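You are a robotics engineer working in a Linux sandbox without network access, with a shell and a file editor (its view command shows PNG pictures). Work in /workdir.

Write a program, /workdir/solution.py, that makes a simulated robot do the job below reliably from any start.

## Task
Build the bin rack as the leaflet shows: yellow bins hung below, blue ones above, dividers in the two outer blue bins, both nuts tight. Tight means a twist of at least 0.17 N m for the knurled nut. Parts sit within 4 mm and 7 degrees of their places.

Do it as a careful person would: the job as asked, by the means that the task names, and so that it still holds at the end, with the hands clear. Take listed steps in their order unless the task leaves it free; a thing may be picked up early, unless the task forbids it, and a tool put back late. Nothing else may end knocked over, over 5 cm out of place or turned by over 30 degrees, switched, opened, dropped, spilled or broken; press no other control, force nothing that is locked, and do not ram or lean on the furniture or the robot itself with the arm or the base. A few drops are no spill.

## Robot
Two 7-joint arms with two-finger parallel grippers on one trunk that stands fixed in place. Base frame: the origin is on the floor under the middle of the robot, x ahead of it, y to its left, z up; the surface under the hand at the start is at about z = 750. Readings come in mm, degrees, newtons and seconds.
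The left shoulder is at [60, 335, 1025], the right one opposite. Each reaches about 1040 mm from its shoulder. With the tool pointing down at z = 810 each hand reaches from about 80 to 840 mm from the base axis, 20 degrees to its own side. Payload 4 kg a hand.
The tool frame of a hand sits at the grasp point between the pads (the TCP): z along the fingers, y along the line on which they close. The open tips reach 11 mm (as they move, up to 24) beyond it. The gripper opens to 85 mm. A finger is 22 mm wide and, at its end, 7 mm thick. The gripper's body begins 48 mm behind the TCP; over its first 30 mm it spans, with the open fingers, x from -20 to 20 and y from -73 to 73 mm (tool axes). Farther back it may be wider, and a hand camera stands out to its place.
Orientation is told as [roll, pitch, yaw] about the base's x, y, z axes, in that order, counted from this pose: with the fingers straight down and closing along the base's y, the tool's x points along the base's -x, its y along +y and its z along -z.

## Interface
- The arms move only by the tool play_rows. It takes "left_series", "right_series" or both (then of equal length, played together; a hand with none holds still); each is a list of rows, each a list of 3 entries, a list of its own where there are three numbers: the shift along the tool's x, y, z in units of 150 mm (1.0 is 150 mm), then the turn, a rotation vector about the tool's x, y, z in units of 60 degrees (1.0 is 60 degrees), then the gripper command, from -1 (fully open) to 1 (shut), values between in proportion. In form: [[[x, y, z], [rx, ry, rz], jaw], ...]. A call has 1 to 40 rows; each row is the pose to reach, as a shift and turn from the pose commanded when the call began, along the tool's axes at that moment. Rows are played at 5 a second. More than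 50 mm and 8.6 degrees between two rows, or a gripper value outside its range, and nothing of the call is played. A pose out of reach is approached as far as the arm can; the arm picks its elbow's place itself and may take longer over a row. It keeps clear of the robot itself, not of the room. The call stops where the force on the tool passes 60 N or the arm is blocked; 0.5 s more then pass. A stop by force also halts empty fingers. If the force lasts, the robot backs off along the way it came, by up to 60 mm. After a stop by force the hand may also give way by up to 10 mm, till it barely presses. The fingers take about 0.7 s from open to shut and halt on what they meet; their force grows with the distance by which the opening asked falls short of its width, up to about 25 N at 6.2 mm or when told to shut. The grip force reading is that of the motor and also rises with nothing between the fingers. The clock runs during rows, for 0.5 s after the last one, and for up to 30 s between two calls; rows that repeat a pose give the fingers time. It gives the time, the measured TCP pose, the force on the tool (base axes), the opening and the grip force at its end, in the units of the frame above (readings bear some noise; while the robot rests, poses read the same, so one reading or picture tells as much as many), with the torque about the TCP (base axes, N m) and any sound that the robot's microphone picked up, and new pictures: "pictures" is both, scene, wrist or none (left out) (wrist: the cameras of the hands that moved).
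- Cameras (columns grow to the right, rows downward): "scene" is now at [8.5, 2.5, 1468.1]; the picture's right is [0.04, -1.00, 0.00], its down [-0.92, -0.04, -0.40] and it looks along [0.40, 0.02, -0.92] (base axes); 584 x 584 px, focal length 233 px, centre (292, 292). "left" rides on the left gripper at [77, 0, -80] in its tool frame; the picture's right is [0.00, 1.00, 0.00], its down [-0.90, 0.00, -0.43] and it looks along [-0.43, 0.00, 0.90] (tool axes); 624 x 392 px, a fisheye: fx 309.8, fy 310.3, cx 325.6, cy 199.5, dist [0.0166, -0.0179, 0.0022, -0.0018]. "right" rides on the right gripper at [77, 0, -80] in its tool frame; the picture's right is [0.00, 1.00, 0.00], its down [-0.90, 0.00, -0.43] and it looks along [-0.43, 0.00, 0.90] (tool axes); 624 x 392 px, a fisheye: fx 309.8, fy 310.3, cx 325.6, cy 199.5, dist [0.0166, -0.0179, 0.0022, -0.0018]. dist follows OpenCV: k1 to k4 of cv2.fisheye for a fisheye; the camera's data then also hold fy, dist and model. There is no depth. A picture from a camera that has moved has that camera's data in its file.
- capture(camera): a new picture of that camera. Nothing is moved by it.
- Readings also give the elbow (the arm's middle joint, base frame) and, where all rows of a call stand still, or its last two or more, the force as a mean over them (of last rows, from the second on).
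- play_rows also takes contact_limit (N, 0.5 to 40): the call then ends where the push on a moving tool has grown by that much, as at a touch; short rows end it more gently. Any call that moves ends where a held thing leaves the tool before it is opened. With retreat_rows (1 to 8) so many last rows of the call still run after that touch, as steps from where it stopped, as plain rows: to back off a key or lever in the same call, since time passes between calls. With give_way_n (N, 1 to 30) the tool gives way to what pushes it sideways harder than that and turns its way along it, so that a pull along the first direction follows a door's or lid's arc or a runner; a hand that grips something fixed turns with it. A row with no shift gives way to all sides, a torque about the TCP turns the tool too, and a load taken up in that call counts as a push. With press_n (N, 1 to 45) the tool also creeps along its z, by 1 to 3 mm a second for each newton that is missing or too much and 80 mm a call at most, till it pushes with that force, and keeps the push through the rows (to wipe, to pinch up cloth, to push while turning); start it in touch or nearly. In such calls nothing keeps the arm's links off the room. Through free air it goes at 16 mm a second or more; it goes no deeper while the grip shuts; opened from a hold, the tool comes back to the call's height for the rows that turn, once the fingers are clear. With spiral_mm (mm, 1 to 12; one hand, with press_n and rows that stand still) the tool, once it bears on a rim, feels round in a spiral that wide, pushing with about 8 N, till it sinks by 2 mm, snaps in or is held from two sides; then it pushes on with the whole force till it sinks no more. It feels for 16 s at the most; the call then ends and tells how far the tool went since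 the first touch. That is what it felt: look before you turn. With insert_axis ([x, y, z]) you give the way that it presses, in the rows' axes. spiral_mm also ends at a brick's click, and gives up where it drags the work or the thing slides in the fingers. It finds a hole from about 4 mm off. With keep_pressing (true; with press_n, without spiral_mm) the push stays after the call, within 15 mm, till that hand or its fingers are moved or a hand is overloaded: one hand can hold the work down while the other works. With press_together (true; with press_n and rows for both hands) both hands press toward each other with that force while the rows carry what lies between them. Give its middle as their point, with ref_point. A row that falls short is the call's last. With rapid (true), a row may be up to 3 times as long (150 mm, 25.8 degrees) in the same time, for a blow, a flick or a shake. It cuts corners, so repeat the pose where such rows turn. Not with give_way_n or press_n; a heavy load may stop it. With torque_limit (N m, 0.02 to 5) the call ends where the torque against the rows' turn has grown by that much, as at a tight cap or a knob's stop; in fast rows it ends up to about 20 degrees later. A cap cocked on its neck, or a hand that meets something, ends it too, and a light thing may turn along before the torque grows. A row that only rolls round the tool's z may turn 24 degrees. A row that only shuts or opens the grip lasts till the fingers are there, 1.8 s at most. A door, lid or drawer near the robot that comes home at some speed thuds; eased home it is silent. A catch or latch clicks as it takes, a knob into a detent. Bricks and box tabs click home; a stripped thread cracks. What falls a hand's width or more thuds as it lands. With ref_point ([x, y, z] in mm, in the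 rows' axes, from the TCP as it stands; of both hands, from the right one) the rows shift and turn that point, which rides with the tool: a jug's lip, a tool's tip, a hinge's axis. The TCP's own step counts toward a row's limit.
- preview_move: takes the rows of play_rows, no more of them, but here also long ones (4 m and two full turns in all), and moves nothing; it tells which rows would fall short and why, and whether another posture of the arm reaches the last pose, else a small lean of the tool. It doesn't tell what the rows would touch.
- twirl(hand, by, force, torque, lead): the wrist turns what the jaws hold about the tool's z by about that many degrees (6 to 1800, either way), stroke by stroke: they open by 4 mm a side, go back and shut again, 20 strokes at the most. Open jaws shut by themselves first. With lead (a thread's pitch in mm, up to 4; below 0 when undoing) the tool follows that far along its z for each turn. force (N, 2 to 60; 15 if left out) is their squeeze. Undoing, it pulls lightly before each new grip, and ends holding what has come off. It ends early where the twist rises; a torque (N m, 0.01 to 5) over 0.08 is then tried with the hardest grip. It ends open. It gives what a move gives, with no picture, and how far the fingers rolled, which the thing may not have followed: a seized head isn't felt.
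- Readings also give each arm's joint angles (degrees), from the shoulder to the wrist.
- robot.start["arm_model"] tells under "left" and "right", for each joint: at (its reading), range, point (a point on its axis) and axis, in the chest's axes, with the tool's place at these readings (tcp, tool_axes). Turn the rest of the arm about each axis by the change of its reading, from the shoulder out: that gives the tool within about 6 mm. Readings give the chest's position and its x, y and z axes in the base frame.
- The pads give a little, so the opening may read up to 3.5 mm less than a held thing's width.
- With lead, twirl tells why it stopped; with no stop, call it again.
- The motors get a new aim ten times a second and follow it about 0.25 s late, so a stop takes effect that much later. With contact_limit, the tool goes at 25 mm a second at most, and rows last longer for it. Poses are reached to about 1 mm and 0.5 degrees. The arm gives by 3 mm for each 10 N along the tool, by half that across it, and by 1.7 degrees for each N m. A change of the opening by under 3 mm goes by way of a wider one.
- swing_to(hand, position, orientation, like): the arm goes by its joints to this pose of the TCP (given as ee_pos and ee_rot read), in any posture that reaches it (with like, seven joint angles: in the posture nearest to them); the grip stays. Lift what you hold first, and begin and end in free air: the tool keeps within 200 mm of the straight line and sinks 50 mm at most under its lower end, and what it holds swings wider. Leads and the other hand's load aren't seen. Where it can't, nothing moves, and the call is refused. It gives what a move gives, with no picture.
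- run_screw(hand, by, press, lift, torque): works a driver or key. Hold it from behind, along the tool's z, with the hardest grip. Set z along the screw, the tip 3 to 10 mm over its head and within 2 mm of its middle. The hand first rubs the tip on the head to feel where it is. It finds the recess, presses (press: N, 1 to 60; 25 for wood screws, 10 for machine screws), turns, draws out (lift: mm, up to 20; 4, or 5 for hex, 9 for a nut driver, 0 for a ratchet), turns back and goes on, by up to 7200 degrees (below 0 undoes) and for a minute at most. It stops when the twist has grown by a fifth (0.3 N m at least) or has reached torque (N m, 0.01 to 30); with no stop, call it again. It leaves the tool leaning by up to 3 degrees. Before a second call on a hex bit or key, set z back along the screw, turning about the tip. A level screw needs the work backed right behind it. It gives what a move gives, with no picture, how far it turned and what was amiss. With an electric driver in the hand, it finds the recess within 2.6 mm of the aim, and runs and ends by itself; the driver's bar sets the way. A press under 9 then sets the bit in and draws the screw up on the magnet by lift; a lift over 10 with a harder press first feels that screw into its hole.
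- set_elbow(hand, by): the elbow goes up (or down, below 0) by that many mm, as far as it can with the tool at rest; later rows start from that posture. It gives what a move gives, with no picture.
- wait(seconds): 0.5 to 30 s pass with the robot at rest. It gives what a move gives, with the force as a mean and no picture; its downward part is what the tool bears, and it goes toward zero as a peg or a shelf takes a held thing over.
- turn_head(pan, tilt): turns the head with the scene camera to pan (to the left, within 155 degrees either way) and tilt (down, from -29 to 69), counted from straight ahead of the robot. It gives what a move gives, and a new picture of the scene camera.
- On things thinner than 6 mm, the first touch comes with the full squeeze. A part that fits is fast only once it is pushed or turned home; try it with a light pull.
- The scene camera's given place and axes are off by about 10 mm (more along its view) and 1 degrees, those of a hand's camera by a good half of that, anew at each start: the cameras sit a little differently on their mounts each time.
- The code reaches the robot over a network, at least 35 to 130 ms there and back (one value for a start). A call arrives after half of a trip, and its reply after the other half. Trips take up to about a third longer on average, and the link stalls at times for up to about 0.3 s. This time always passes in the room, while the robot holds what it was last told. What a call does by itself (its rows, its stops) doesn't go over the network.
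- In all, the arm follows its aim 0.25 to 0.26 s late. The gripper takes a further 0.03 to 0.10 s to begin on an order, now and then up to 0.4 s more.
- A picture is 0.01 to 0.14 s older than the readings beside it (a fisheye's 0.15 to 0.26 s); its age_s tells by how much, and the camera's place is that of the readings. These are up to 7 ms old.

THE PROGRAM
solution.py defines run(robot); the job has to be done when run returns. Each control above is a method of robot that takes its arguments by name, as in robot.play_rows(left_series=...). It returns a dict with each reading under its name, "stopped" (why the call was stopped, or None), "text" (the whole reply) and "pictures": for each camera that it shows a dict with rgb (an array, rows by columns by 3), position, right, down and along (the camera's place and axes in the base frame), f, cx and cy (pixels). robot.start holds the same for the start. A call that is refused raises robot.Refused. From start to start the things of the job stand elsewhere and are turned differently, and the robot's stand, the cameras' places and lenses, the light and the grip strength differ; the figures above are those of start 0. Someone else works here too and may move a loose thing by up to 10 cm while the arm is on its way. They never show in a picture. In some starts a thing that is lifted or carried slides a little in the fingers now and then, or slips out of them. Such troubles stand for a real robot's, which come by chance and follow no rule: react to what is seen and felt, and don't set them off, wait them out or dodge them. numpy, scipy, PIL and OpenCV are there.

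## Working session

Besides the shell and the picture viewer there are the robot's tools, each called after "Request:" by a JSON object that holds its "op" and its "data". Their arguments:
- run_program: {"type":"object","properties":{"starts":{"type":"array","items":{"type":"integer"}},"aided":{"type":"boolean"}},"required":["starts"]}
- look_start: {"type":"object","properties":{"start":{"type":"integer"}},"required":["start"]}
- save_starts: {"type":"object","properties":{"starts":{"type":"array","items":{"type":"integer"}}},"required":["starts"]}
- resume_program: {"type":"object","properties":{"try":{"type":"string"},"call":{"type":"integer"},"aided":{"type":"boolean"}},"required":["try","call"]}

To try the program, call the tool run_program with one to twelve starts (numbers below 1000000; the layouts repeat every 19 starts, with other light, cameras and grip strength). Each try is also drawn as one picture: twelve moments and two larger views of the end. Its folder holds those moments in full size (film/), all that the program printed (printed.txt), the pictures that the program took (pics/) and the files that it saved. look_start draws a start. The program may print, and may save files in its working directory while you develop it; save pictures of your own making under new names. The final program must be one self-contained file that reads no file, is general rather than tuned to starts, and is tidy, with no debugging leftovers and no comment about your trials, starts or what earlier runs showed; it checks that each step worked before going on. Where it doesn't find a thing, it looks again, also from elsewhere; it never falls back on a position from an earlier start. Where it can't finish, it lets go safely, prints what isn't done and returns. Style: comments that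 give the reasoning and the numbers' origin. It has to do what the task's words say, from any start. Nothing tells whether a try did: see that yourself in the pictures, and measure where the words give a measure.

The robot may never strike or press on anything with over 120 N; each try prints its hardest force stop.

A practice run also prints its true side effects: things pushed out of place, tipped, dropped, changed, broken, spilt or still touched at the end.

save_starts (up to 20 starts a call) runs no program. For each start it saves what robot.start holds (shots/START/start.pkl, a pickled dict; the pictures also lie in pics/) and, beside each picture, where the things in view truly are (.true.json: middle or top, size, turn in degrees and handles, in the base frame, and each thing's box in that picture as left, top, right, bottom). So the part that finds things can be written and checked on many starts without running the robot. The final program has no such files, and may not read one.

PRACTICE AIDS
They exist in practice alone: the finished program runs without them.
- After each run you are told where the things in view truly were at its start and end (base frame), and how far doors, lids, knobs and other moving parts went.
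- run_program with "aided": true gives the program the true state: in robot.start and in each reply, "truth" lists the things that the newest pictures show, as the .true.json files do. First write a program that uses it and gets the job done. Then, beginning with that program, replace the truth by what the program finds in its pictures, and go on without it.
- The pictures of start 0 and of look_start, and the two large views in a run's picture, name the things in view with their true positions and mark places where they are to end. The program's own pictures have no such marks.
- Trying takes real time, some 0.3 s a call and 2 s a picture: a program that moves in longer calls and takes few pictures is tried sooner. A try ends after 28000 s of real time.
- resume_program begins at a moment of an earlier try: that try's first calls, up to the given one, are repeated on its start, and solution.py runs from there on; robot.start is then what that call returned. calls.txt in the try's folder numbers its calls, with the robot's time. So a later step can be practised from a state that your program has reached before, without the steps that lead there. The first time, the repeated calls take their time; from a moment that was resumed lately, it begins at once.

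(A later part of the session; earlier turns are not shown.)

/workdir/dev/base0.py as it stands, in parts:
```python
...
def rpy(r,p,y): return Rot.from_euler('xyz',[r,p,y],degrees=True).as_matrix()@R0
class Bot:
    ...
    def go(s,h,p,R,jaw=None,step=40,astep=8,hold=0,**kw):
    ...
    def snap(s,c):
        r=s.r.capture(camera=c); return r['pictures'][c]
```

Request:
{"op": "run_program", "data": {"starts": [0], "aided": true}}

```text
start 0: the program ran to its end; ended at 14 s after 13 calls; force stops 0; side effects: none; picture: runs/002_start0/film.png
truly, at the start (base frame, mm): rack foot middle [511.0, -21.0, 830.0], turned -98.0 degrees; bin rail middle [449.0, -329.0, 779.0], turned 2.0 degrees; small bin middle [376.0, 461.0, 770.0], turned 141.0 degrees; small bin middle [458.0, 290.0, 778.0], turned -90.0 degrees; small bin middle [458.0, 214.0, 778.0], turned -90.0 degrees; small bin middle [570.0, 290.0, 778.0], turned -90.0 degrees; spacer sleeve middle [329.0, -27.0, 768.0], turned 36.0 degrees; bin divider middle [553.0, 214.0, 782.0], turned -90.0 degrees; bin rail middle [451.0, -377.0, 779.0], turned 2.0 degrees; small bin middle [346.0, 290.0, 778.0], turned -90.0 degrees; small bin middle [346.0, 214.0, 778.0], turned -90.0 degrees; small bin middle [458.0, 366.0, 778.0], turned -90.0 degrees; small bin middle [570.0, 366.0, 778.0], turned -90.0 degrees; spacer sleeve middle [330.0, -192.0, 768.0], turned -146.0 degrees; bin divider middle [598.0, 214.0, 782.0], turned -90.0 degrees; header sign middle [452.0, -425.0, 784.0], turned 2.0 degrees
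truly, at the end (base frame, mm): rack foot middle [511.0, -21.0, 830.0], turned -98.0 degrees; bin rail middle [449.0, -329.0, 779.0], turned 2.0 degrees; small bin middle [376.0, 461.0, 770.0], turned 141.0 degrees; small bin middle [458.0, 290.0, 778.0], turned -90.0 degrees; small bin middle [458.0, 214.0, 778.0], turned -90.0 degrees; small bin middle [570.0, 290.0, 778.0], turned -90.0 degrees; spacer sleeve middle [329.0, -27.0, 768.0], turned 36.0 degrees; bin divider middle [553.0, 214.0, 782.0], turned -90.0 degrees; bin rail middle [451.0, -377.0, 779.0], turned 2.0 degrees; small bin middle [346.0, 290.0, 778.0], turned -90.0 degrees; small bin middle [346.0, 214.0, 778.0], turned -90.0 degrees; small bin middle [458.0, 366.0, 778.0], turned -90.0 degrees; small bin middle [570.0, 366.0, 778.0], turned -90.0 degrees; spacer sleeve middle [330.0, -192.0, 768.0], turned -146.0 degrees; bin divider middle [598.0, 214.0, 782.0], turned -90.0 degrees; header sign middle [452.0, -425.0, 784.0], turned 2.0 degrees
e': [346.0, 214.0, 778.0], 'size': [54.0, 82.0, 40.0], 'yaw': -90.0, 'tilt': 0, 'foot_top_z': [758.0, 798.0]}, {'name': 'small bin', 'centre': [458.0, 366.0, 778.0], 'size': [54.0, 82.0, 40.0], 'yaw': -90.0, 'tilt': 0, 'foot_top_z': [758.0, 798.0]}, {'name': 'small bin', 'centre': [570.0, 366.0, 778.0], 'size': [54.0, 82.0, 40.0], 'yaw': -90.0, 'tilt': 0, 'foot_top_z': [758.0, 798.0]}, {'name': 'spacer sleeve', 'centre': [330.0, -192.0, 768.0], 'size': [20.0, 19.0, 36.0], 'yaw': -146.0, 'tilt': 0, 'foot_top_z': [750.0, 786.0]}, {'name': 'bin divider', 'centre': [598.0, 214.0, 782.0], 'size': [47.0, 3.0, 48.0], 'yaw': -90.0, 'tilt': 0, 'foot_top_z': [758.0, 806.0]}, {'name': 'header sign', 'centre': [452.0, -425.0, 784.0], 'size': [322.0, 18.0, 52.0], 'yaw':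 2.0, 'tilt': 0, 'foot_top_z': [758.0, 810.0]}]
time_s: 1.3
left_ee_pos: [559.8, 199.9, 1050.4]
left_ee_rot: [-0.3, -19.9, 0.0]
left_force: [-0.5, 0.1, -0.1]
left_moment: [0.0, 0.0, 0.01]
left_gripper_width: 85.1
left_grip_force: 0.1
left_joint angles: [-6.6, 18.8, -33.5, 89.8, 21.5, 57.2, 147.1]
left_elbow: [192.0, 355.7, 1425.1]
right_ee_pos: [411.2, -205.9, 1100.8]
right_ee_rot: [0.0, 0.0, 0.0]
right_force: [0.4, 0.3, 0.2]
right_moment: [0.0, 0.04, 0.0]
right_gripper_width: 85.2
right_grip_force: 0.0
right_joint angles: [-32.2, 20.8, -73.0, 86.1, 19.8, 87.7, 139.5]
right_elbow: [178.6, -414.1, 1420.6]
left joints allow a turn about the tool's z of: [60.0, -360.0]
chest position: [0.1, -0.1, 1024.8]
chest axes: [[1.0, 0.0, 0.0], [0.0, 1.0, 0.0], [0.0, 0.0, 1.0]]
head pan, tilt: [2.2, 66.7]
dict_keys(['stopped', 'text', 'taken', 'truth', 'pictures'])
taken
[718.2, 299.0, 980.7] [0.0, -15.0, -0.2]
[719.5, 221.0, 979.6] [0.3, -15.1, -0.2]
[720.1, 141.4, 979.6] [0.3, -15.1, -0.2]
[721.8, 60.5, 980.3] [0.2, -15.1, -0.1]
time_s: 14.4
left_ee_pos: [498.8, 397.7, 1049.2]
left_ee_rot: [0.1, -0.1, 0.0]
left_force: [-0.8, 0.9, -0.2]
left_moment: [-0.01, 0.01, 0.03]
left_gripper_width: 85.1
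left_grip_force: 0.0
left_joint angles: [-35.1, 23.4, -39.7, 82.0, 15.1, 79.7, 175.1]
left_elbow: [192.3, 431.0, 1410.7]
right_ee_pos: [496.7, -499.2, 1049.9]
right_ee_rot: [0.0, 0.0, 0.0]
right_force: [0.4, 0.4, -0.3]
right_moment: [-0.05, -0.01, 0.03]
right_gripper_width: 85.2
right_grip_force: 0.0
right_joint angles: [-58.4, 38.8, -72.2, 76.4, 36.6, 89.8, 170.7]
right_elbow: [186.2, -556.3, 1357.9]
chest position: [0.1, -0.1, 1024.8]
chest axes: [[1.0, 0.0, 0.0], [0.0, 1.0, 0.0], [0.0, 0.0, 1.0]]
head pan, tilt: [5.0, 45.1]
```

```bash
cd /workdir; ls runs/002_start0 runs/002_start0/*; cat runs/002_start0/calls.txt | cut -c1-200; python3 -c "
import cv2,glob,numpy as np
fs=sorted(glob.glob('runs/002_start0/pics/*left.png'))
print(fs)
ims=[cv2.resize(cv2.imread(f)[::-1,::-1],None,fx=1.3,fy=1.3,interpolation=cv2.INTER_CUBIC) for f in fs[-4:]]
cv2.imwrite('tmp/a.png',np.vstack([np.hstack(ims[:2]),np.hstack(ims[2:])]))
"
```

```text
runs/002_start0/calls.txt
runs/002_start0/film.png
runs/002_start0/printed.txt
runs/002_start0/solution.py

runs/002_start0:
calls.txt
film
film.png
pics
printed.txt
solution.py

runs/002_start0/film:
00_0s.png
01_0s.png
02_5s.png
03_5s.png
04_5s.png
05_13s.png
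06_13s.png
07_14s.png
08_14s.png
09_14s.png
10_14s.png
11_14s.png

runs/002_start0/pics:
000_left.json
000_left.png
000_right.json
000_right.png
000_scene.json
000_scene.png
002_left.json
002_left.png
004_left.json
004_left.png
006_left.json
006_left.png
009_left.json
009_left.png
011_left.json
011_left.png
015_scene.json
015_scene.png
1 1.3 s play_rows
2 1.4 s capture
3 3.2 s play_rows
4 3.2 s capture
5 4.2 s play_rows
6 4.3 s capture
7 5.3 s play_rows
8 5.4 s capture
9 6.4 s play_rows
10 6.5 s capture
11 10.1 s play_rows
12 13.1 s play_rows
13 14.4 s turn_head
['runs/002_start0/pics/000_left.png', 'runs/002_start0/pics/002_left.png', 'runs/002_start0/pics/004_left.png', 'runs/002_start0/pics/006_left.png', 'runs/002_start0/pics/009_left.png', 'runs/002_start0/pics/011_left.png']
```

View /workdir/tmp/a.png

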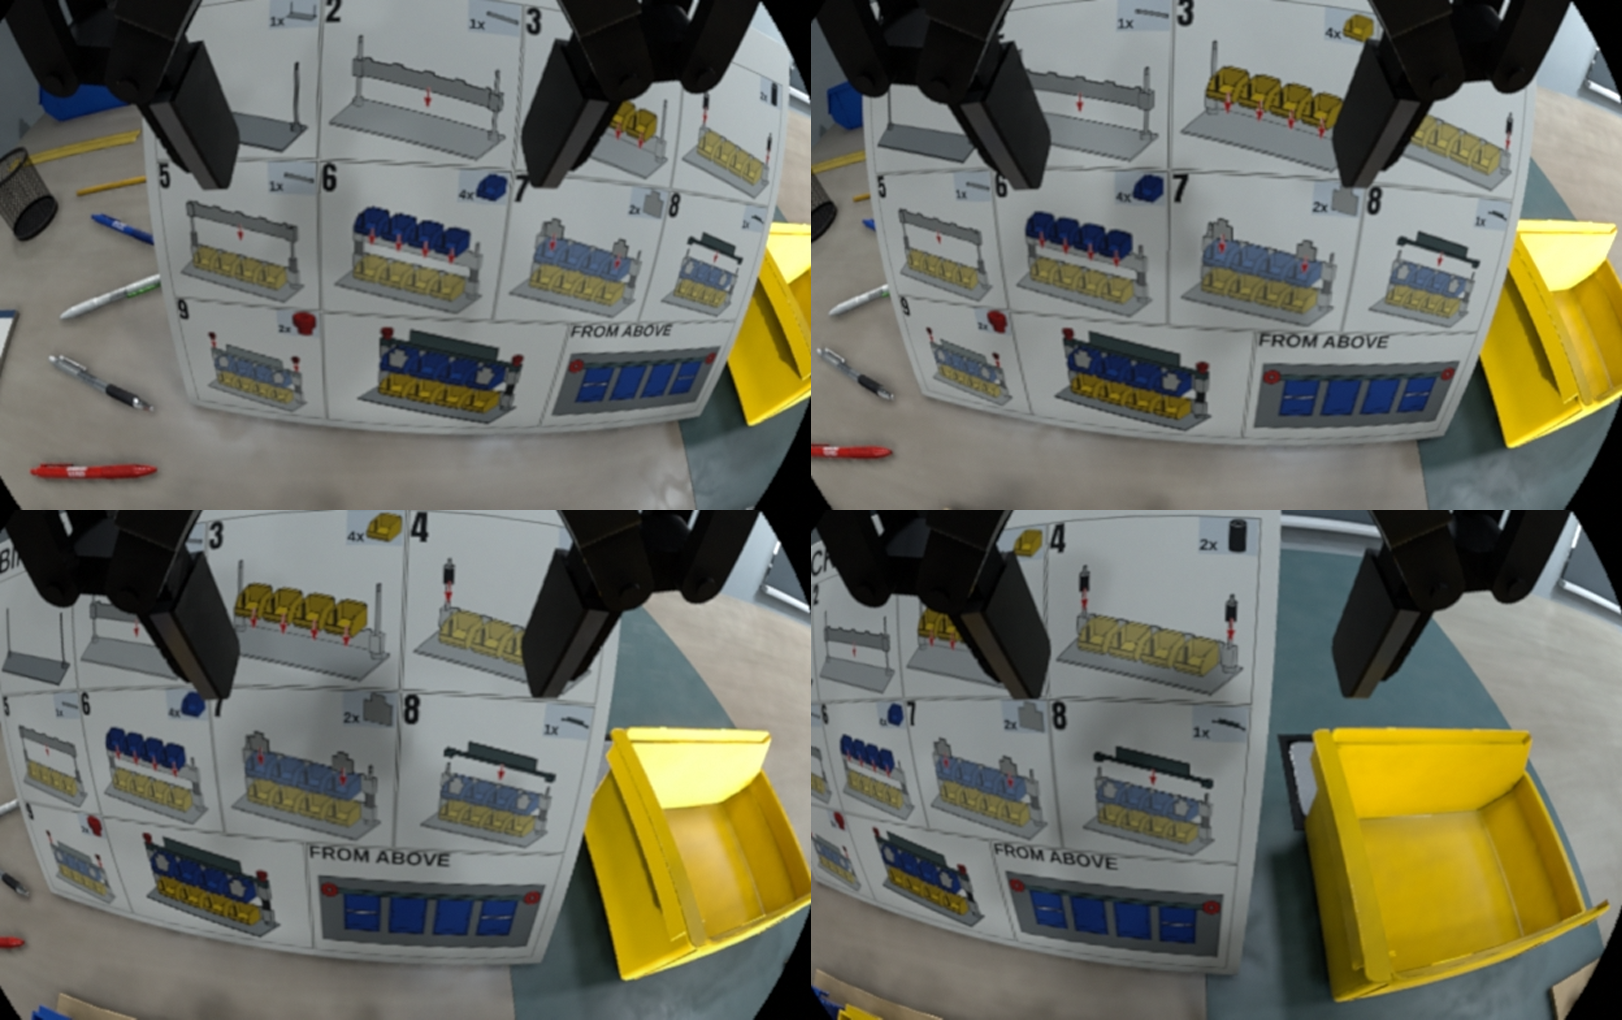

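View /workdir/runs/002_start0/film.png

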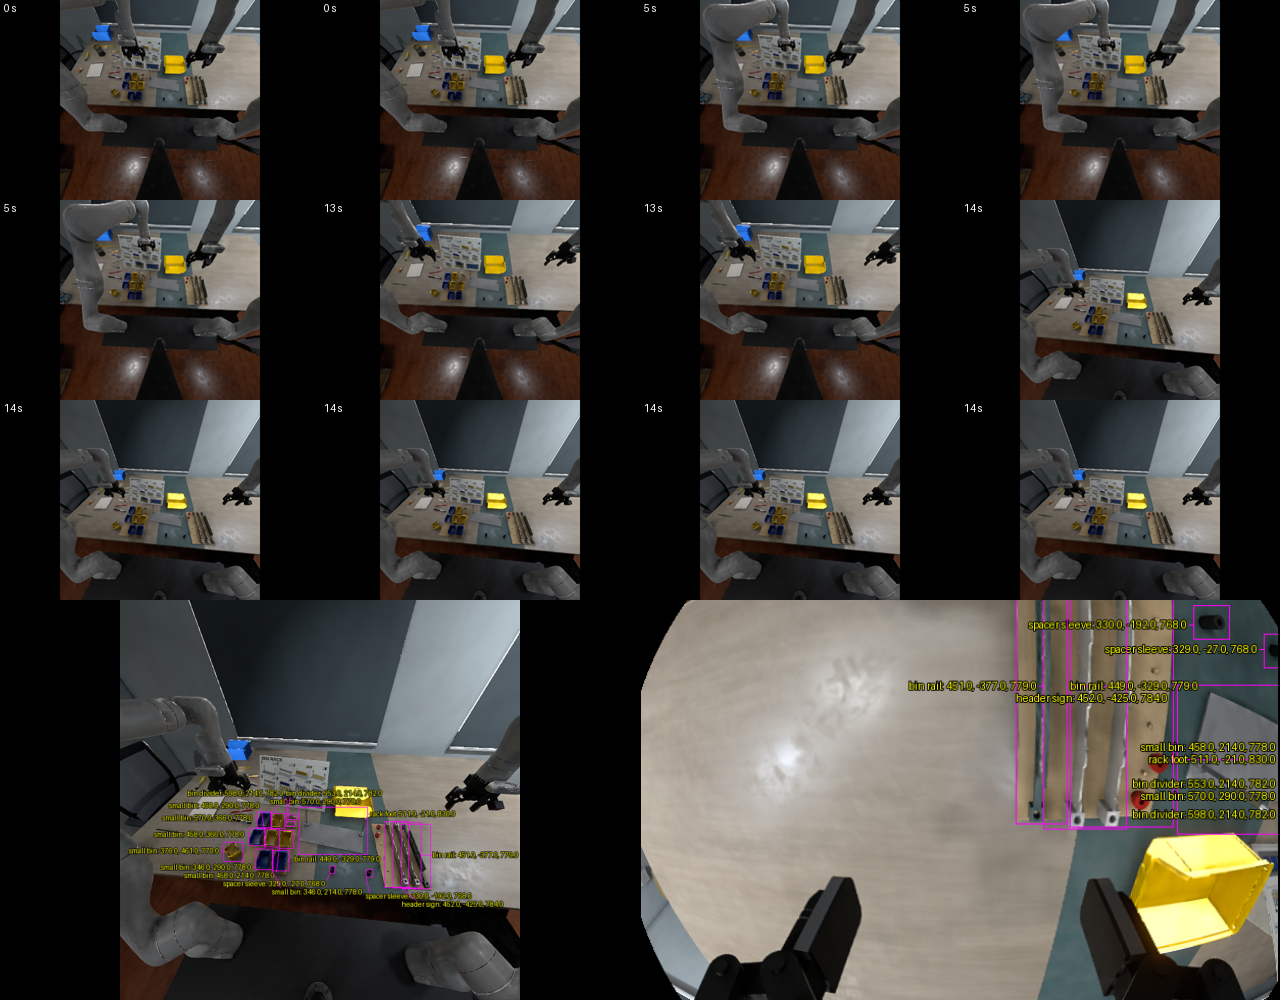

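```bash
cd /workdir; cat dev/base0.py > solution.py; cat >> solution.py <<'E'
def look(b,h,target,dist,yaw,pitch,tag,up=-12):
    R=rpy(0,pitch,yaw)
    a=np.radians(25.6+up)
    al=R@np.array([-np.sin(a),0,np.cos(a)])
    cam=np.array(target)-al*dist
    p=cam-R@np.array([77,0,-80.])
    r=b.go(h,p,R,hold=2)
    pic=b.snap(h)
    print(tag,np.round(p),r[h+'_ee_pos'],r[h+'_ee_rot'],r.get(h+" joints allow a turn about the tool's z of"))
    pickle.dump((pic,r[h+'_ee_pos'],r[h+'_ee_rot']),open(f'v_{tag}.pkl','wb'))
def run(robot):
    b=Bot(robot)
    # stray bin
    for i,(yaw,pitch,d) in enumerate([(0,10,150),(0,-30,140),(-39,-30,140),(-39,10,150),(51,-30,140),(51,10,150),(-129,-30,140),(-129,10,150)]):
        b.go('left',b.cmd['left'][0]*[1,1,0]+[0,0,960],b.cmd['left'][1])
        look(b,'left',[376,461,775],d,yaw,pitch,f'bin{i}')
    b.go('left',[450,400,1000],rpy(0,0,0))
    for i,(yaw,pitch,d) in enumerate([(0,10,150),(0,-25,170),(-90,10,150),(-90,-20,170)]):
        b.go('left',b.cmd['left'][0]*[1,1,0]+[0,0,1000],b.cmd['left'][1])
        look(b,'left',[575,224,790],d+20,yaw,pitch,f'div{i}')
    b.go('left',b.cmd['left'][0]*[1,1,0]+[0,0,1020],b.cmd['left'][1])
    b.go('left',[450,400,1050],rpy(0,0,0))
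    for i,(t,yaw,pitch,d) in enumerate([([300,-370,790],0,10,150),([300,-370,790],0,-30,150),([450,-370,790],0,10,170),([600,-370,790],0,10,150),([580,-270,770],0,10,170),([330,-192,770],0,10,150),([330,-192,770],0,-30,150),
          ([350,-420,780],90,-35,150),([450,-420,780],90,-35,150),([550,-420,780],90,-35,150),([450,-420,780],90,-20,260),
          ([350,-330,780],-90,-25,160),([450,-330,780],-90,-25,160),([560,-300,780],-70,-20,190),
          ([520,-175,830],0,-35,200),([520,-175,900],0,-30,150),([520,-175,900],0,10,150),([511,-21,800],0,0,320)]):
        b.go('right',b.cmd['right'][0]*[1,1,0]+[0,0,1020],b.cmd['right'][1])
        b.go('right',np.array(t)*[1,1,0]+[0,0,1020],rpy(0,pitch,yaw))
        look(b,'right',t,d,yaw,pitch,f'r{i}')
E
```

```text
(no output)
```

Request:
{"op": "run_program", "data": {"starts": [0]}}

```text
start 0: the program ran to its end; ended at 149 s after 111 calls; force stops 1, the hardest at 78 N; side effects: none; picture: runs/003_start0/film.png
truly, at the start (base frame, mm): rack foot middle [511.0, -21.0, 830.0], turned -98.0 degrees; bin rail middle [449.0, -329.0, 779.0], turned 2.0 degrees; small bin middle [376.0, 461.0, 770.0], turned 141.0 degrees; small bin middle [458.0, 290.0, 778.0], turned -90.0 degrees; small bin middle [458.0, 214.0, 778.0], turned -90.0 degrees; small bin middle [570.0, 290.0, 778.0], turned -90.0 degrees; spacer sleeve middle [329.0, -27.0, 768.0], turned 36.0 degrees; bin divider middle [553.0, 214.0, 782.0], turned -90.0 degrees; bin rail middle [451.0, -377.0, 779.0], turned 2.0 degrees; small bin middle [346.0, 290.0, 778.0], turned -90.0 degrees; small bin middle [346.0, 214.0, 778.0], turned -90.0 degrees; small bin middle [458.0, 366.0, 778.0], turned -90.0 degrees; small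 bin middle [570.0, 366.0, 778.0], turned -90.0 degrees; spacer sleeve middle [330.0, -192.0, 768.0], turned -146.0 degrees; bin divider middle [598.0, 214.0, 782.0], turned -90.0 degrees; header sign middle [452.0, -425.0, 784.0], turned 2.0 degrees
truly, at the end (base frame, mm): rack foot middle [511.0, -21.0, 830.0], turned -98.0 degrees; bin rail middle [449.0, -329.0, 779.0], turned 2.0 degrees; small bin middle [378.0, 460.0, 770.0], turned 140.0 degrees; small bin middle [458.0, 290.0, 778.0], turned -90.0 degrees; small bin middle [458.0, 214.0, 778.0], turned -90.0 degrees; small bin middle [570.0, 290.0, 778.0], turned -90.0 degrees; spacer sleeve middle [329.0, -27.0, 768.0], turned 36.0 degrees; bin divider middle [553.0, 214.0, 782.0], turned -90.0 degrees; bin rail middle [451.0, -377.0, 779.0], turned 2.0 degrees; small bin middle [346.0, 290.0, 778.0], turned -90.0 degrees; small bin middle [346.0, 214.0, 778.0], turned -90.0 degrees; small bin middle [458.0, 366.0, 778.0], turned -90.0 degrees; small bin middle [570.0, 366.0, 778.0], turned -90.0 degrees; spacer sleeve middle [330.0, -192.0, 768.0], turned -146.0 degrees; bin divider middle [598.0, 214.0, 782.0], turned -90.0 degrees; header sign middle [452.0, -425.0, 784.0], turned 2.0 degrees
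9, -0.1] [40.0, -360.0]
bin1 [386. 461. 846.] [386.0, 461.2, 845.0] [-0.4, -29.6, 0.0] [0.0, 0.0]
bin2 [384. 455. 846.] [383.1, 455.0, 845.4] [-0.2, -30.1, -38.9] [0.0, -360.0]
bin3 [417. 428. 833.] [418.3, 427.4, 831.7] [-0.1, 10.1, -38.9] [20.0, -360.0]
bin4 [382. 469. 846.] [382.6, 468.9, 845.7] [-0.4, -30.0, 50.9] [130.0, -210.0]
bin5 [409. 502. 833.] [408.8, 501.5, 829.4] [0.1, 10.2, 51.0] [80.0, -360.0]
bin6 [370. 453. 846.] [388.1, 474.4, 900.9] [-20.4, -10.8, -38.9] [0.0, -360.0]
bin7 [343. 420. 833.] [369.5, 439.6, 800.7] [-22.2, 26.9, -52.7] [0.0, -360.0]
div0 [626. 224. 868.] [553.3, 653.1, 782.7] [27.0, 10.5, 87.6] [50.0, -300.0]
STOPPED stopped in row 6 (left hand): the force on the tool passed its limit at 78 N (the readings are from after the stop); the commanded pose is now the measured one
div1 [560. 224. 899.] [536.8, 625.7, 767.2] [21.0, -20.1, 78.2] [100.0, -330.0]
div2 [575. 173. 868.] [565.2, 246.4, 887.3] [8.4, 12.4, -62.3] [0.0, -350.0]
div3 [575. 229. 899.] [549.0, 285.1, 861.1] [8.7, -9.1, -64.5] [0.0, -350.0]
r0 [ 353. -370.  848.] [351.3, -368.6, 846.8] [-0.1, 10.2, 0.1] [360.0, -70.0]
r1 [ 303. -370.  868.] [302.7, -368.6, 974.5] [0.0, -29.8, -0.1] [360.0, -80.0]
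r2 [ 501. -370.  868.] [500.0, -367.9, 971.7] [0.2, 10.3, 0.1] [360.0, -40.0]
r3 [ 653. -370.  848.] [639.5, -371.4, 948.5] [-0.1, 9.9, 0.0] [360.0, -10.0]
r4 [ 631. -270.  848.] [617.9, -270.1, 897.3] [0.0, 9.5, 0.0] [360.0, -30.0]
r5 [ 383. -192.  828.] [368.5, -190.5, 873.9] [0.0, 9.5, 0.0] [360.0, -90.0]
r6 [ 333. -192.  848.] [320.6, -189.6, 913.1] [-0.1, -30.2, -0.2] [360.0, -90.0]
r7 [ 350. -424.  858.] [329.4, -379.9, 1009.0] [0.6, -34.2, 74.0] [360.0, 0.0]
r8 [ 450. -424.  858.] [329.7, -377.3, 976.2] [0.6, -34.2, 73.5] [360.0, 0.0]
r9 [ 550. -424.  858.] [328.5, -377.7, 965.8] [0.8, -34.5, 72.9] [360.0, 0.0]
r10 [ 450. -464.  948.] [223.7, -386.6, 1056.7] [0.5, -19.7, 73.0] [0.0, 0.0]
r11 [ 350. -334.  865.] [164.7, -235.6, 974.8] [-0.5, -25.7, -106.7] [180.0, -160.0]
r12 [ 450. -334.  865.] [258.9, -261.8, 975.0] [-0.5, -25.7, -106.6] [200.0, -150.0]
r13 [ 558. -295.  889.] [373.2, -257.0, 996.4] [-0.8, -20.5, -86.6] [240.0, -130.0]
r14 [ 479. -175.  941.] [334.8, -120.5, 1047.6] [-0.6, -34.7, -16.5] [250.0, -90.0]
r15 [ 523. -175.  978.] [377.1, -131.0, 1083.6] [-0.6, -29.5, -16.4] [270.0, -70.0]
r16 [ 573. -175.  958.] [424.5, -144.8, 1063.3] [-0.6, 10.3, -16.8] [360.0, -40.0]
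r17 [ 513.  -21. 1031.] [412.6, 19.9, 1135.0] [-0.6, 0.4, -16.7] [310.0, -70.0]
```

```bash
cd /workdir; ls runs/003_start0 | head -50; cat > tmp/mv.py <<'E'
import sys,pickle,cv2,numpy as np
d=sys.argv[1]; tags=sys.argv[2:]
ims=[]
for t in tags:
    p=pickle.load(open(f'{d}/v_{t}.pkl','rb'))[0]
    im=cv2.resize(p['rgb'][::-1,::-1,::-1],None,fx=1.3,fy=1.3,interpolation=cv2.INTER_CUBIC)
    cv2.putText(im,t,(5,25),0,0.8,(0,0,255),2); ims.append(im)
if len(ims)%2: ims.append(ims[0]*0)
cv2.imwrite('tmp/a.png',np.vstack([np.hstack(ims[i:i+2]) for i in range(0,len(ims),2)]))
E
python3 tmp/mv.py runs/003_start0 bin0 bin1 bin2 bin3 bin4 bin5
```

```text
calls.txt
film
film.png
pics
printed.txt
solution.py
v_bin0.pkl
v_bin1.pkl
v_bin2.pkl
v_bin3.pkl
v_bin4.pkl
v_bin5.pkl
v_bin6.pkl
v_bin7.pkl
v_div0.pkl
v_div1.pkl
v_div2.pkl
v_div3.pkl
v_r0.pkl
v_r1.pkl
v_r10.pkl
v_r11.pkl
v_r12.pkl
v_r13.pkl
v_r14.pkl
v_r15.pkl
v_r16.pkl
v_r17.pkl
v_r2.pkl
v_r3.pkl
v_r4.pkl
v_r5.pkl
v_r6.pkl
v_r7.pkl
v_r8.pkl
v_r9.pkl
```

View /workdir/tmp/a.png

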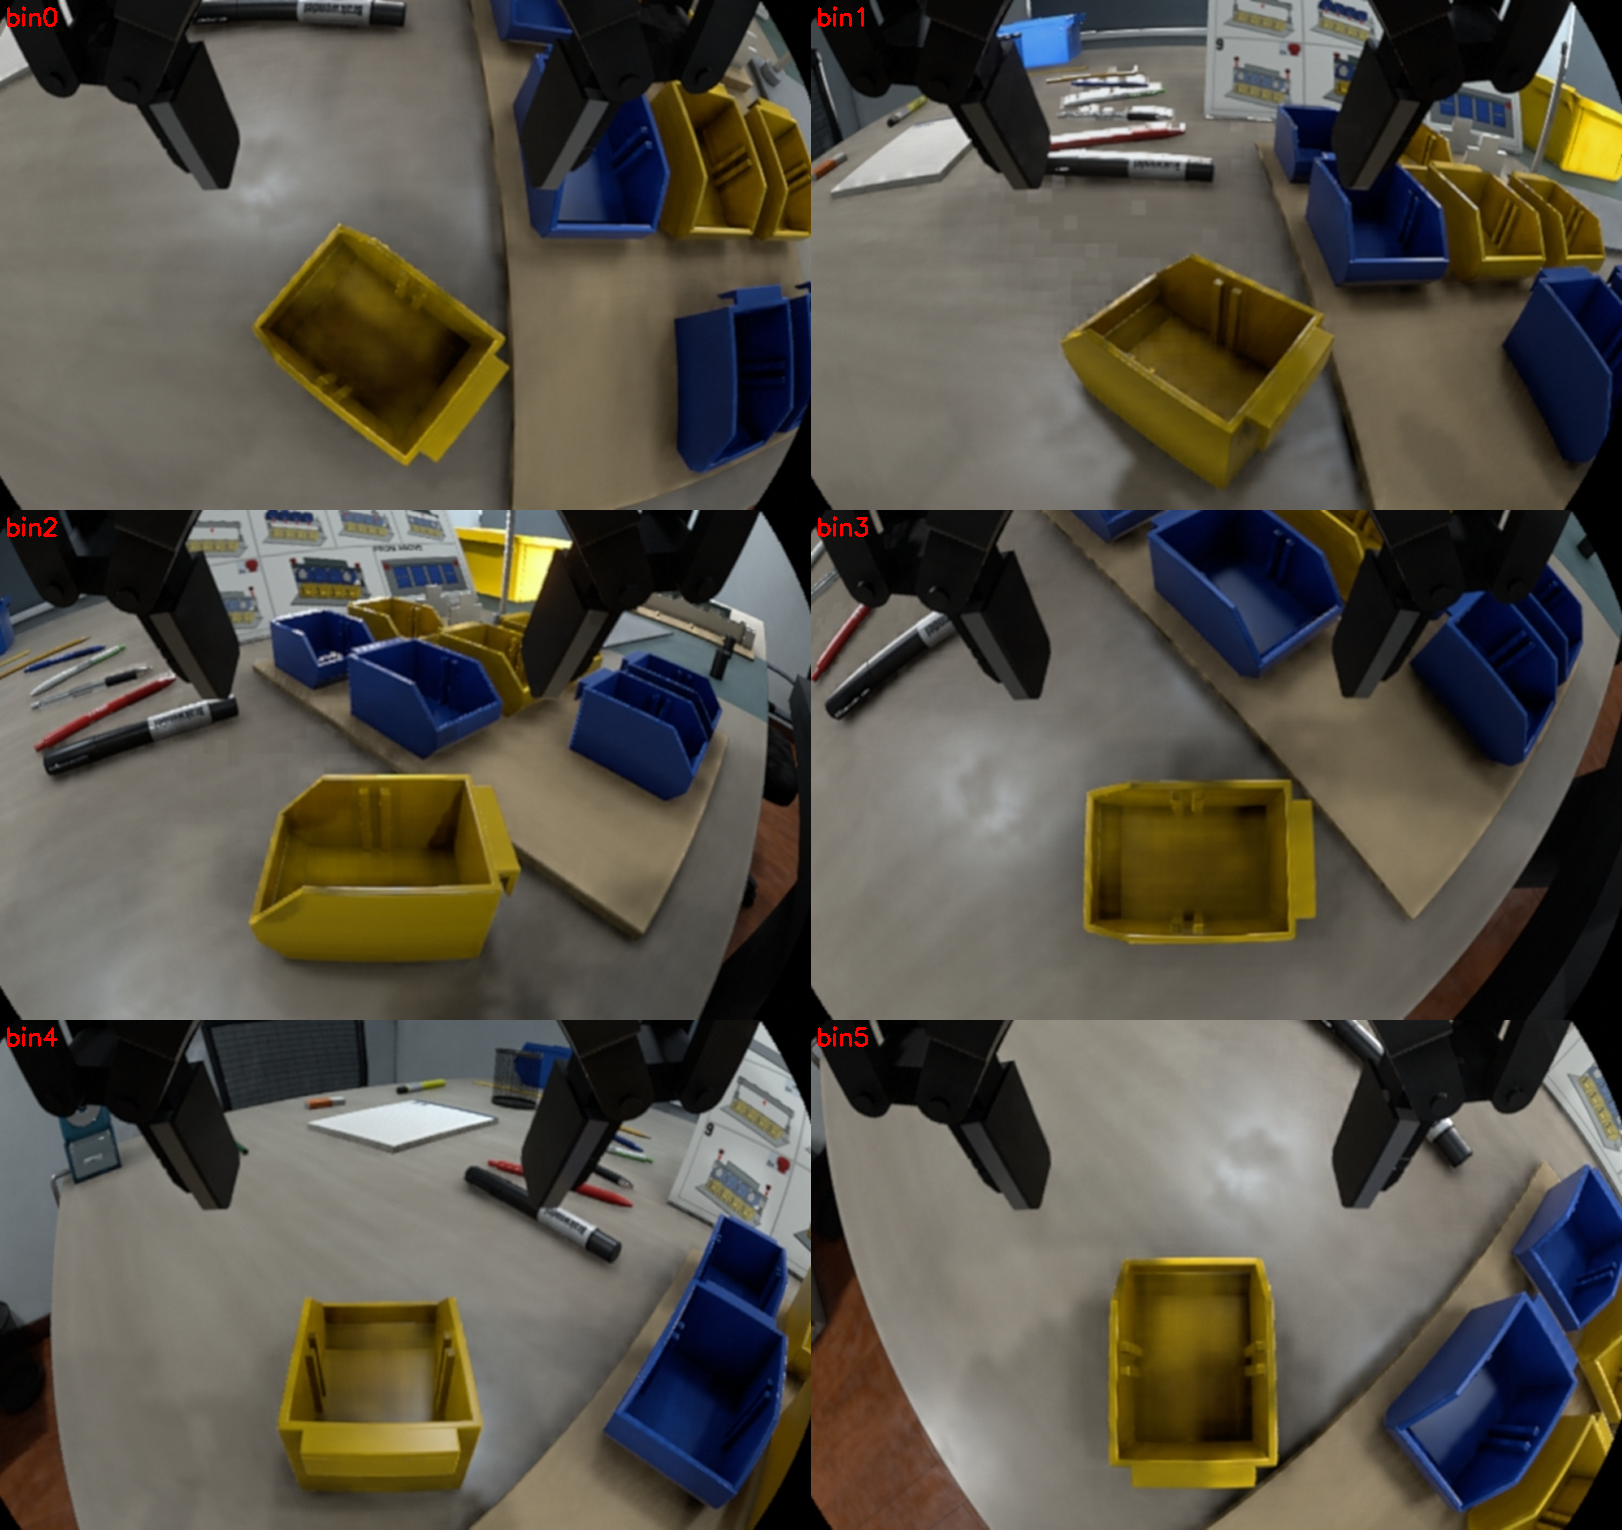

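```bash
cd /workdir; cat dev/base0.py > solution.py; cat >> solution.py <<'E'
def short(r): 
    print('  >>',r['stopped'],'|',[l for l in r['text'].split('\n') if not l.startswith(('right','chest','head'))]); print([k for k in r])
def run(robot):
    b=Bot(robot)
    r=b.go('left',[450,400,1000],rpy(0,0,0)); short(r)
    rows=[[[0,0,0],[0,0,8*(i+1)/60],-1] for i in range(15)]
    p=robot.preview_move(left_series=rows); print(p)
    p=robot.preview_move(left_series=[[[0,0,0],[0,0,2],-1]]); print(p)
    r=robot.play_rows(left_series=rows); short(r)
    r=robot.play_rows(left_series=[[[0,0,0],[0,0,0],-1]]); short(r)
    r=robot.play_rows(left_series=[[[0,0,-0.2],[0,0,0],-1]]); short(r)
    r=robot.swing_to(hand='left',position=[450,400,1000],orientation=[0,0,-90]); short(r)
    r=robot.swing_to(hand='left',position=[450,400,1000],orientation=[0,0,180]); short(r)
    r=robot.swing_to(hand='left',position=[450,600,1000],orientation=[0,0,90]); short(r)
    r=robot.play_rows(left_series=[[[0,0,0.3*(i+1)],[0,0,0],-1] for i in range(4)]); short(r)
    r=robot.play_rows(left_series=[[[0,0,0.1*(i+1)],[0,0,0],-1] for i in range(6)],contact_limit=4); short(r)
    r=robot.wait(seconds=0.5); short(r)
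    r=robot.play_rows(left_series=[[[0,0,0],[0,0,0],-1]]*2); short(r)
    r=robot.play_rows(left_series=[[[0,0,-0.2],[0,0,0],-1]]*2); short(r)
    for j in (-0.5,0,0.5,0.8,1):
        r=robot.play_rows(left_series=[[[0,0,0],[0,0,0],j]],pictures='wrist'); short(r)
    r=robot.play_rows(left_series=[[[0,0,0.1*(i+1)],[0,0,0],1] for i in range(6)],contact_limit=4); short(r)
    r=robot.play_rows(left_series=[[[0,0,-0.2],[0,0,0],1]]*2); short(r)
E
```

```text
(no output)
```

Request:
{"op": "run_program", "data": {"starts": [0]}}

```text
start 0: the program ran to its end; ended at 47 s after 21 calls; force stops 0; side effects: none; picture: runs/004_start0/film.png
truly, at the start (base frame, mm): rack foot middle [511.0, -21.0, 830.0], turned -98.0 degrees; bin rail middle [449.0, -329.0, 779.0], turned 2.0 degrees; small bin middle [376.0, 461.0, 770.0], turned 141.0 degrees; small bin middle [458.0, 290.0, 778.0], turned -90.0 degrees; small bin middle [458.0, 214.0, 778.0], turned -90.0 degrees; small bin middle [570.0, 290.0, 778.0], turned -90.0 degrees; spacer sleeve middle [329.0, -27.0, 768.0], turned 36.0 degrees; bin divider middle [553.0, 214.0, 782.0], turned -90.0 degrees; bin rail middle [451.0, -377.0, 779.0], turned 2.0 degrees; small bin middle [346.0, 290.0, 778.0], turned -90.0 degrees; small bin middle [346.0, 214.0, 778.0], turned -90.0 degrees; small bin middle [458.0, 366.0, 778.0], turned -90.0 degrees; small bin middle [570.0, 366.0, 778.0], turned -90.0 degrees; spacer sleeve middle [330.0, -192.0, 768.0], turned -146.0 degrees; bin divider middle [598.0, 214.0, 782.0], turned -90.0 degrees; header sign middle [452.0, -425.0, 784.0], turned 2.0 degrees
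truly, at the end (base frame, mm): rack foot middle [511.0, -21.0, 830.0], turned -98.0 degrees; bin rail middle [449.0, -329.0, 779.0], turned 2.0 degrees; small bin middle [376.0, 461.0, 770.0], turned 141.0 degrees; small bin middle [458.0, 290.0, 778.0], turned -90.0 degrees; small bin middle [458.0, 214.0, 778.0], turned -90.0 degrees; small bin middle [570.0, 290.0, 778.0], turned -90.0 degrees; spacer sleeve middle [329.0, -27.0, 768.0], turned 36.0 degrees; bin divider middle [553.0, 214.0, 782.0], turned -90.0 degrees; bin rail middle [451.0, -377.0, 779.0], turned 2.0 degrees; small bin middle [346.0, 290.0, 778.0], turned -90.0 degrees; small bin middle [346.0, 214.0, 778.0], turned -90.0 degrees; small bin middle [458.0, 366.0, 778.0], turned -90.0 degrees; small bin middle [570.0, 366.0, 778.0], turned -90.0 degrees; spacer sleeve middle [330.0, -192.0, 768.0], turned -146.0 degrees; bin divider middle [598.0, 214.0, 782.0], turned -90.0 degrees; header sign middle [452.0, -425.0, 784.0], turned 2.0 degrees
 "left joints allow a turn about the tool's z of: [100.0, -350.0]"]
['stopped', 'text', 'time_s', 'left_ee_pos', 'left_ee_rot', 'left_force', 'left_mean force', 'left_moment', 'left_gripper_width', 'left_grip_force', 'left_joint angles', 'left_elbow', 'right_ee_pos', 'right_ee_rot', 'right_force', 'right_mean force', 'right_moment', 'right_gripper_width', 'right_grip_force', 'right_joint angles', 'right_elbow', "left joints allow a turn about the tool's z of", 'chest position', 'chest axes', 'head pan, tilt', 'pictures']
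  >> stopped in row 2 (left hand): the force on the tool changed by as much as was asked; the commanded pose now lies on the row's line, as far along as the tool got | ['time_s: 45.6', 'left_ee_pos: [450.5, 598.9, 773.9]', 'left_ee_rot: [-0.1, 0.2, 90.0]', 'left_force: [0.5, -1.0, 0.8]', 'left_moment: [0.0, -0.02, 0.0]', 'left_gripper_width: 0.0', 'left_grip_force: 20.1', 'left_joint angles: [-58.9, 50.1, -39.1, 99.3, 41.7, 46.1, 89.7]', 'left_elbow: [219.9, 608.9, 1299.3]', "left joints allow a turn about the tool's z of: [100.0, -350.0]", "stopped in row 2 (left hand): the force on the tool changed by as much as was asked; the commanded pose now lies on the row's line, as far along as the tool got"]
['stopped', 'text', 'time_s', 'left_ee_pos', 'left_ee_rot', 'left_force', 'left_moment', 'left_gripper_width', 'left_grip_force', 'left_joint angles', 'left_elbow', 'right_ee_pos', 'right_ee_rot', 'right_force', 'right_moment', 'right_gripper_width', 'right_grip_force', 'right_joint angles', 'right_elbow', "left joints allow a turn about the tool's z of", 'chest position', 'chest axes', 'head pan, tilt', 'stopped in row 2 (left hand)', 'pictures']
  >> None | ['time_s: 46.6', 'left_ee_pos: [450.9, 600.3, 804.5]', 'left_ee_rot: [0.1, 0.1, 90.0]', 'left_force: [0.0, 0.1, 0.4]', 'left_moment: [0.04, -0.01, 0.0]', 'left_gripper_width: 0.0', 'left_grip_force: 20.0', 'left_joint angles: [-59.9, 47.4, -41.2, 98.0, 39.1, 50.1, 91.7]', 'left_elbow: [206.3, 601.7, 1312.9]', "left joints allow a turn about the tool's z of: [100.0, -350.0]"]
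['stopped', 'text', 'time_s', 'left_ee_pos', 'left_ee_rot', 'left_force', 'left_moment', 'left_gripper_width', 'left_grip_force', 'left_joint angles', 'left_elbow', 'right_ee_pos', 'right_ee_rot', 'right_force', 'right_moment', 'right_gripper_width', 'right_grip_force', 'right_joint angles', 'right_elbow', "left joints allow a turn about the tool's z of", 'chest position', 'chest axes', 'head pan, tilt', 'pictures']
```

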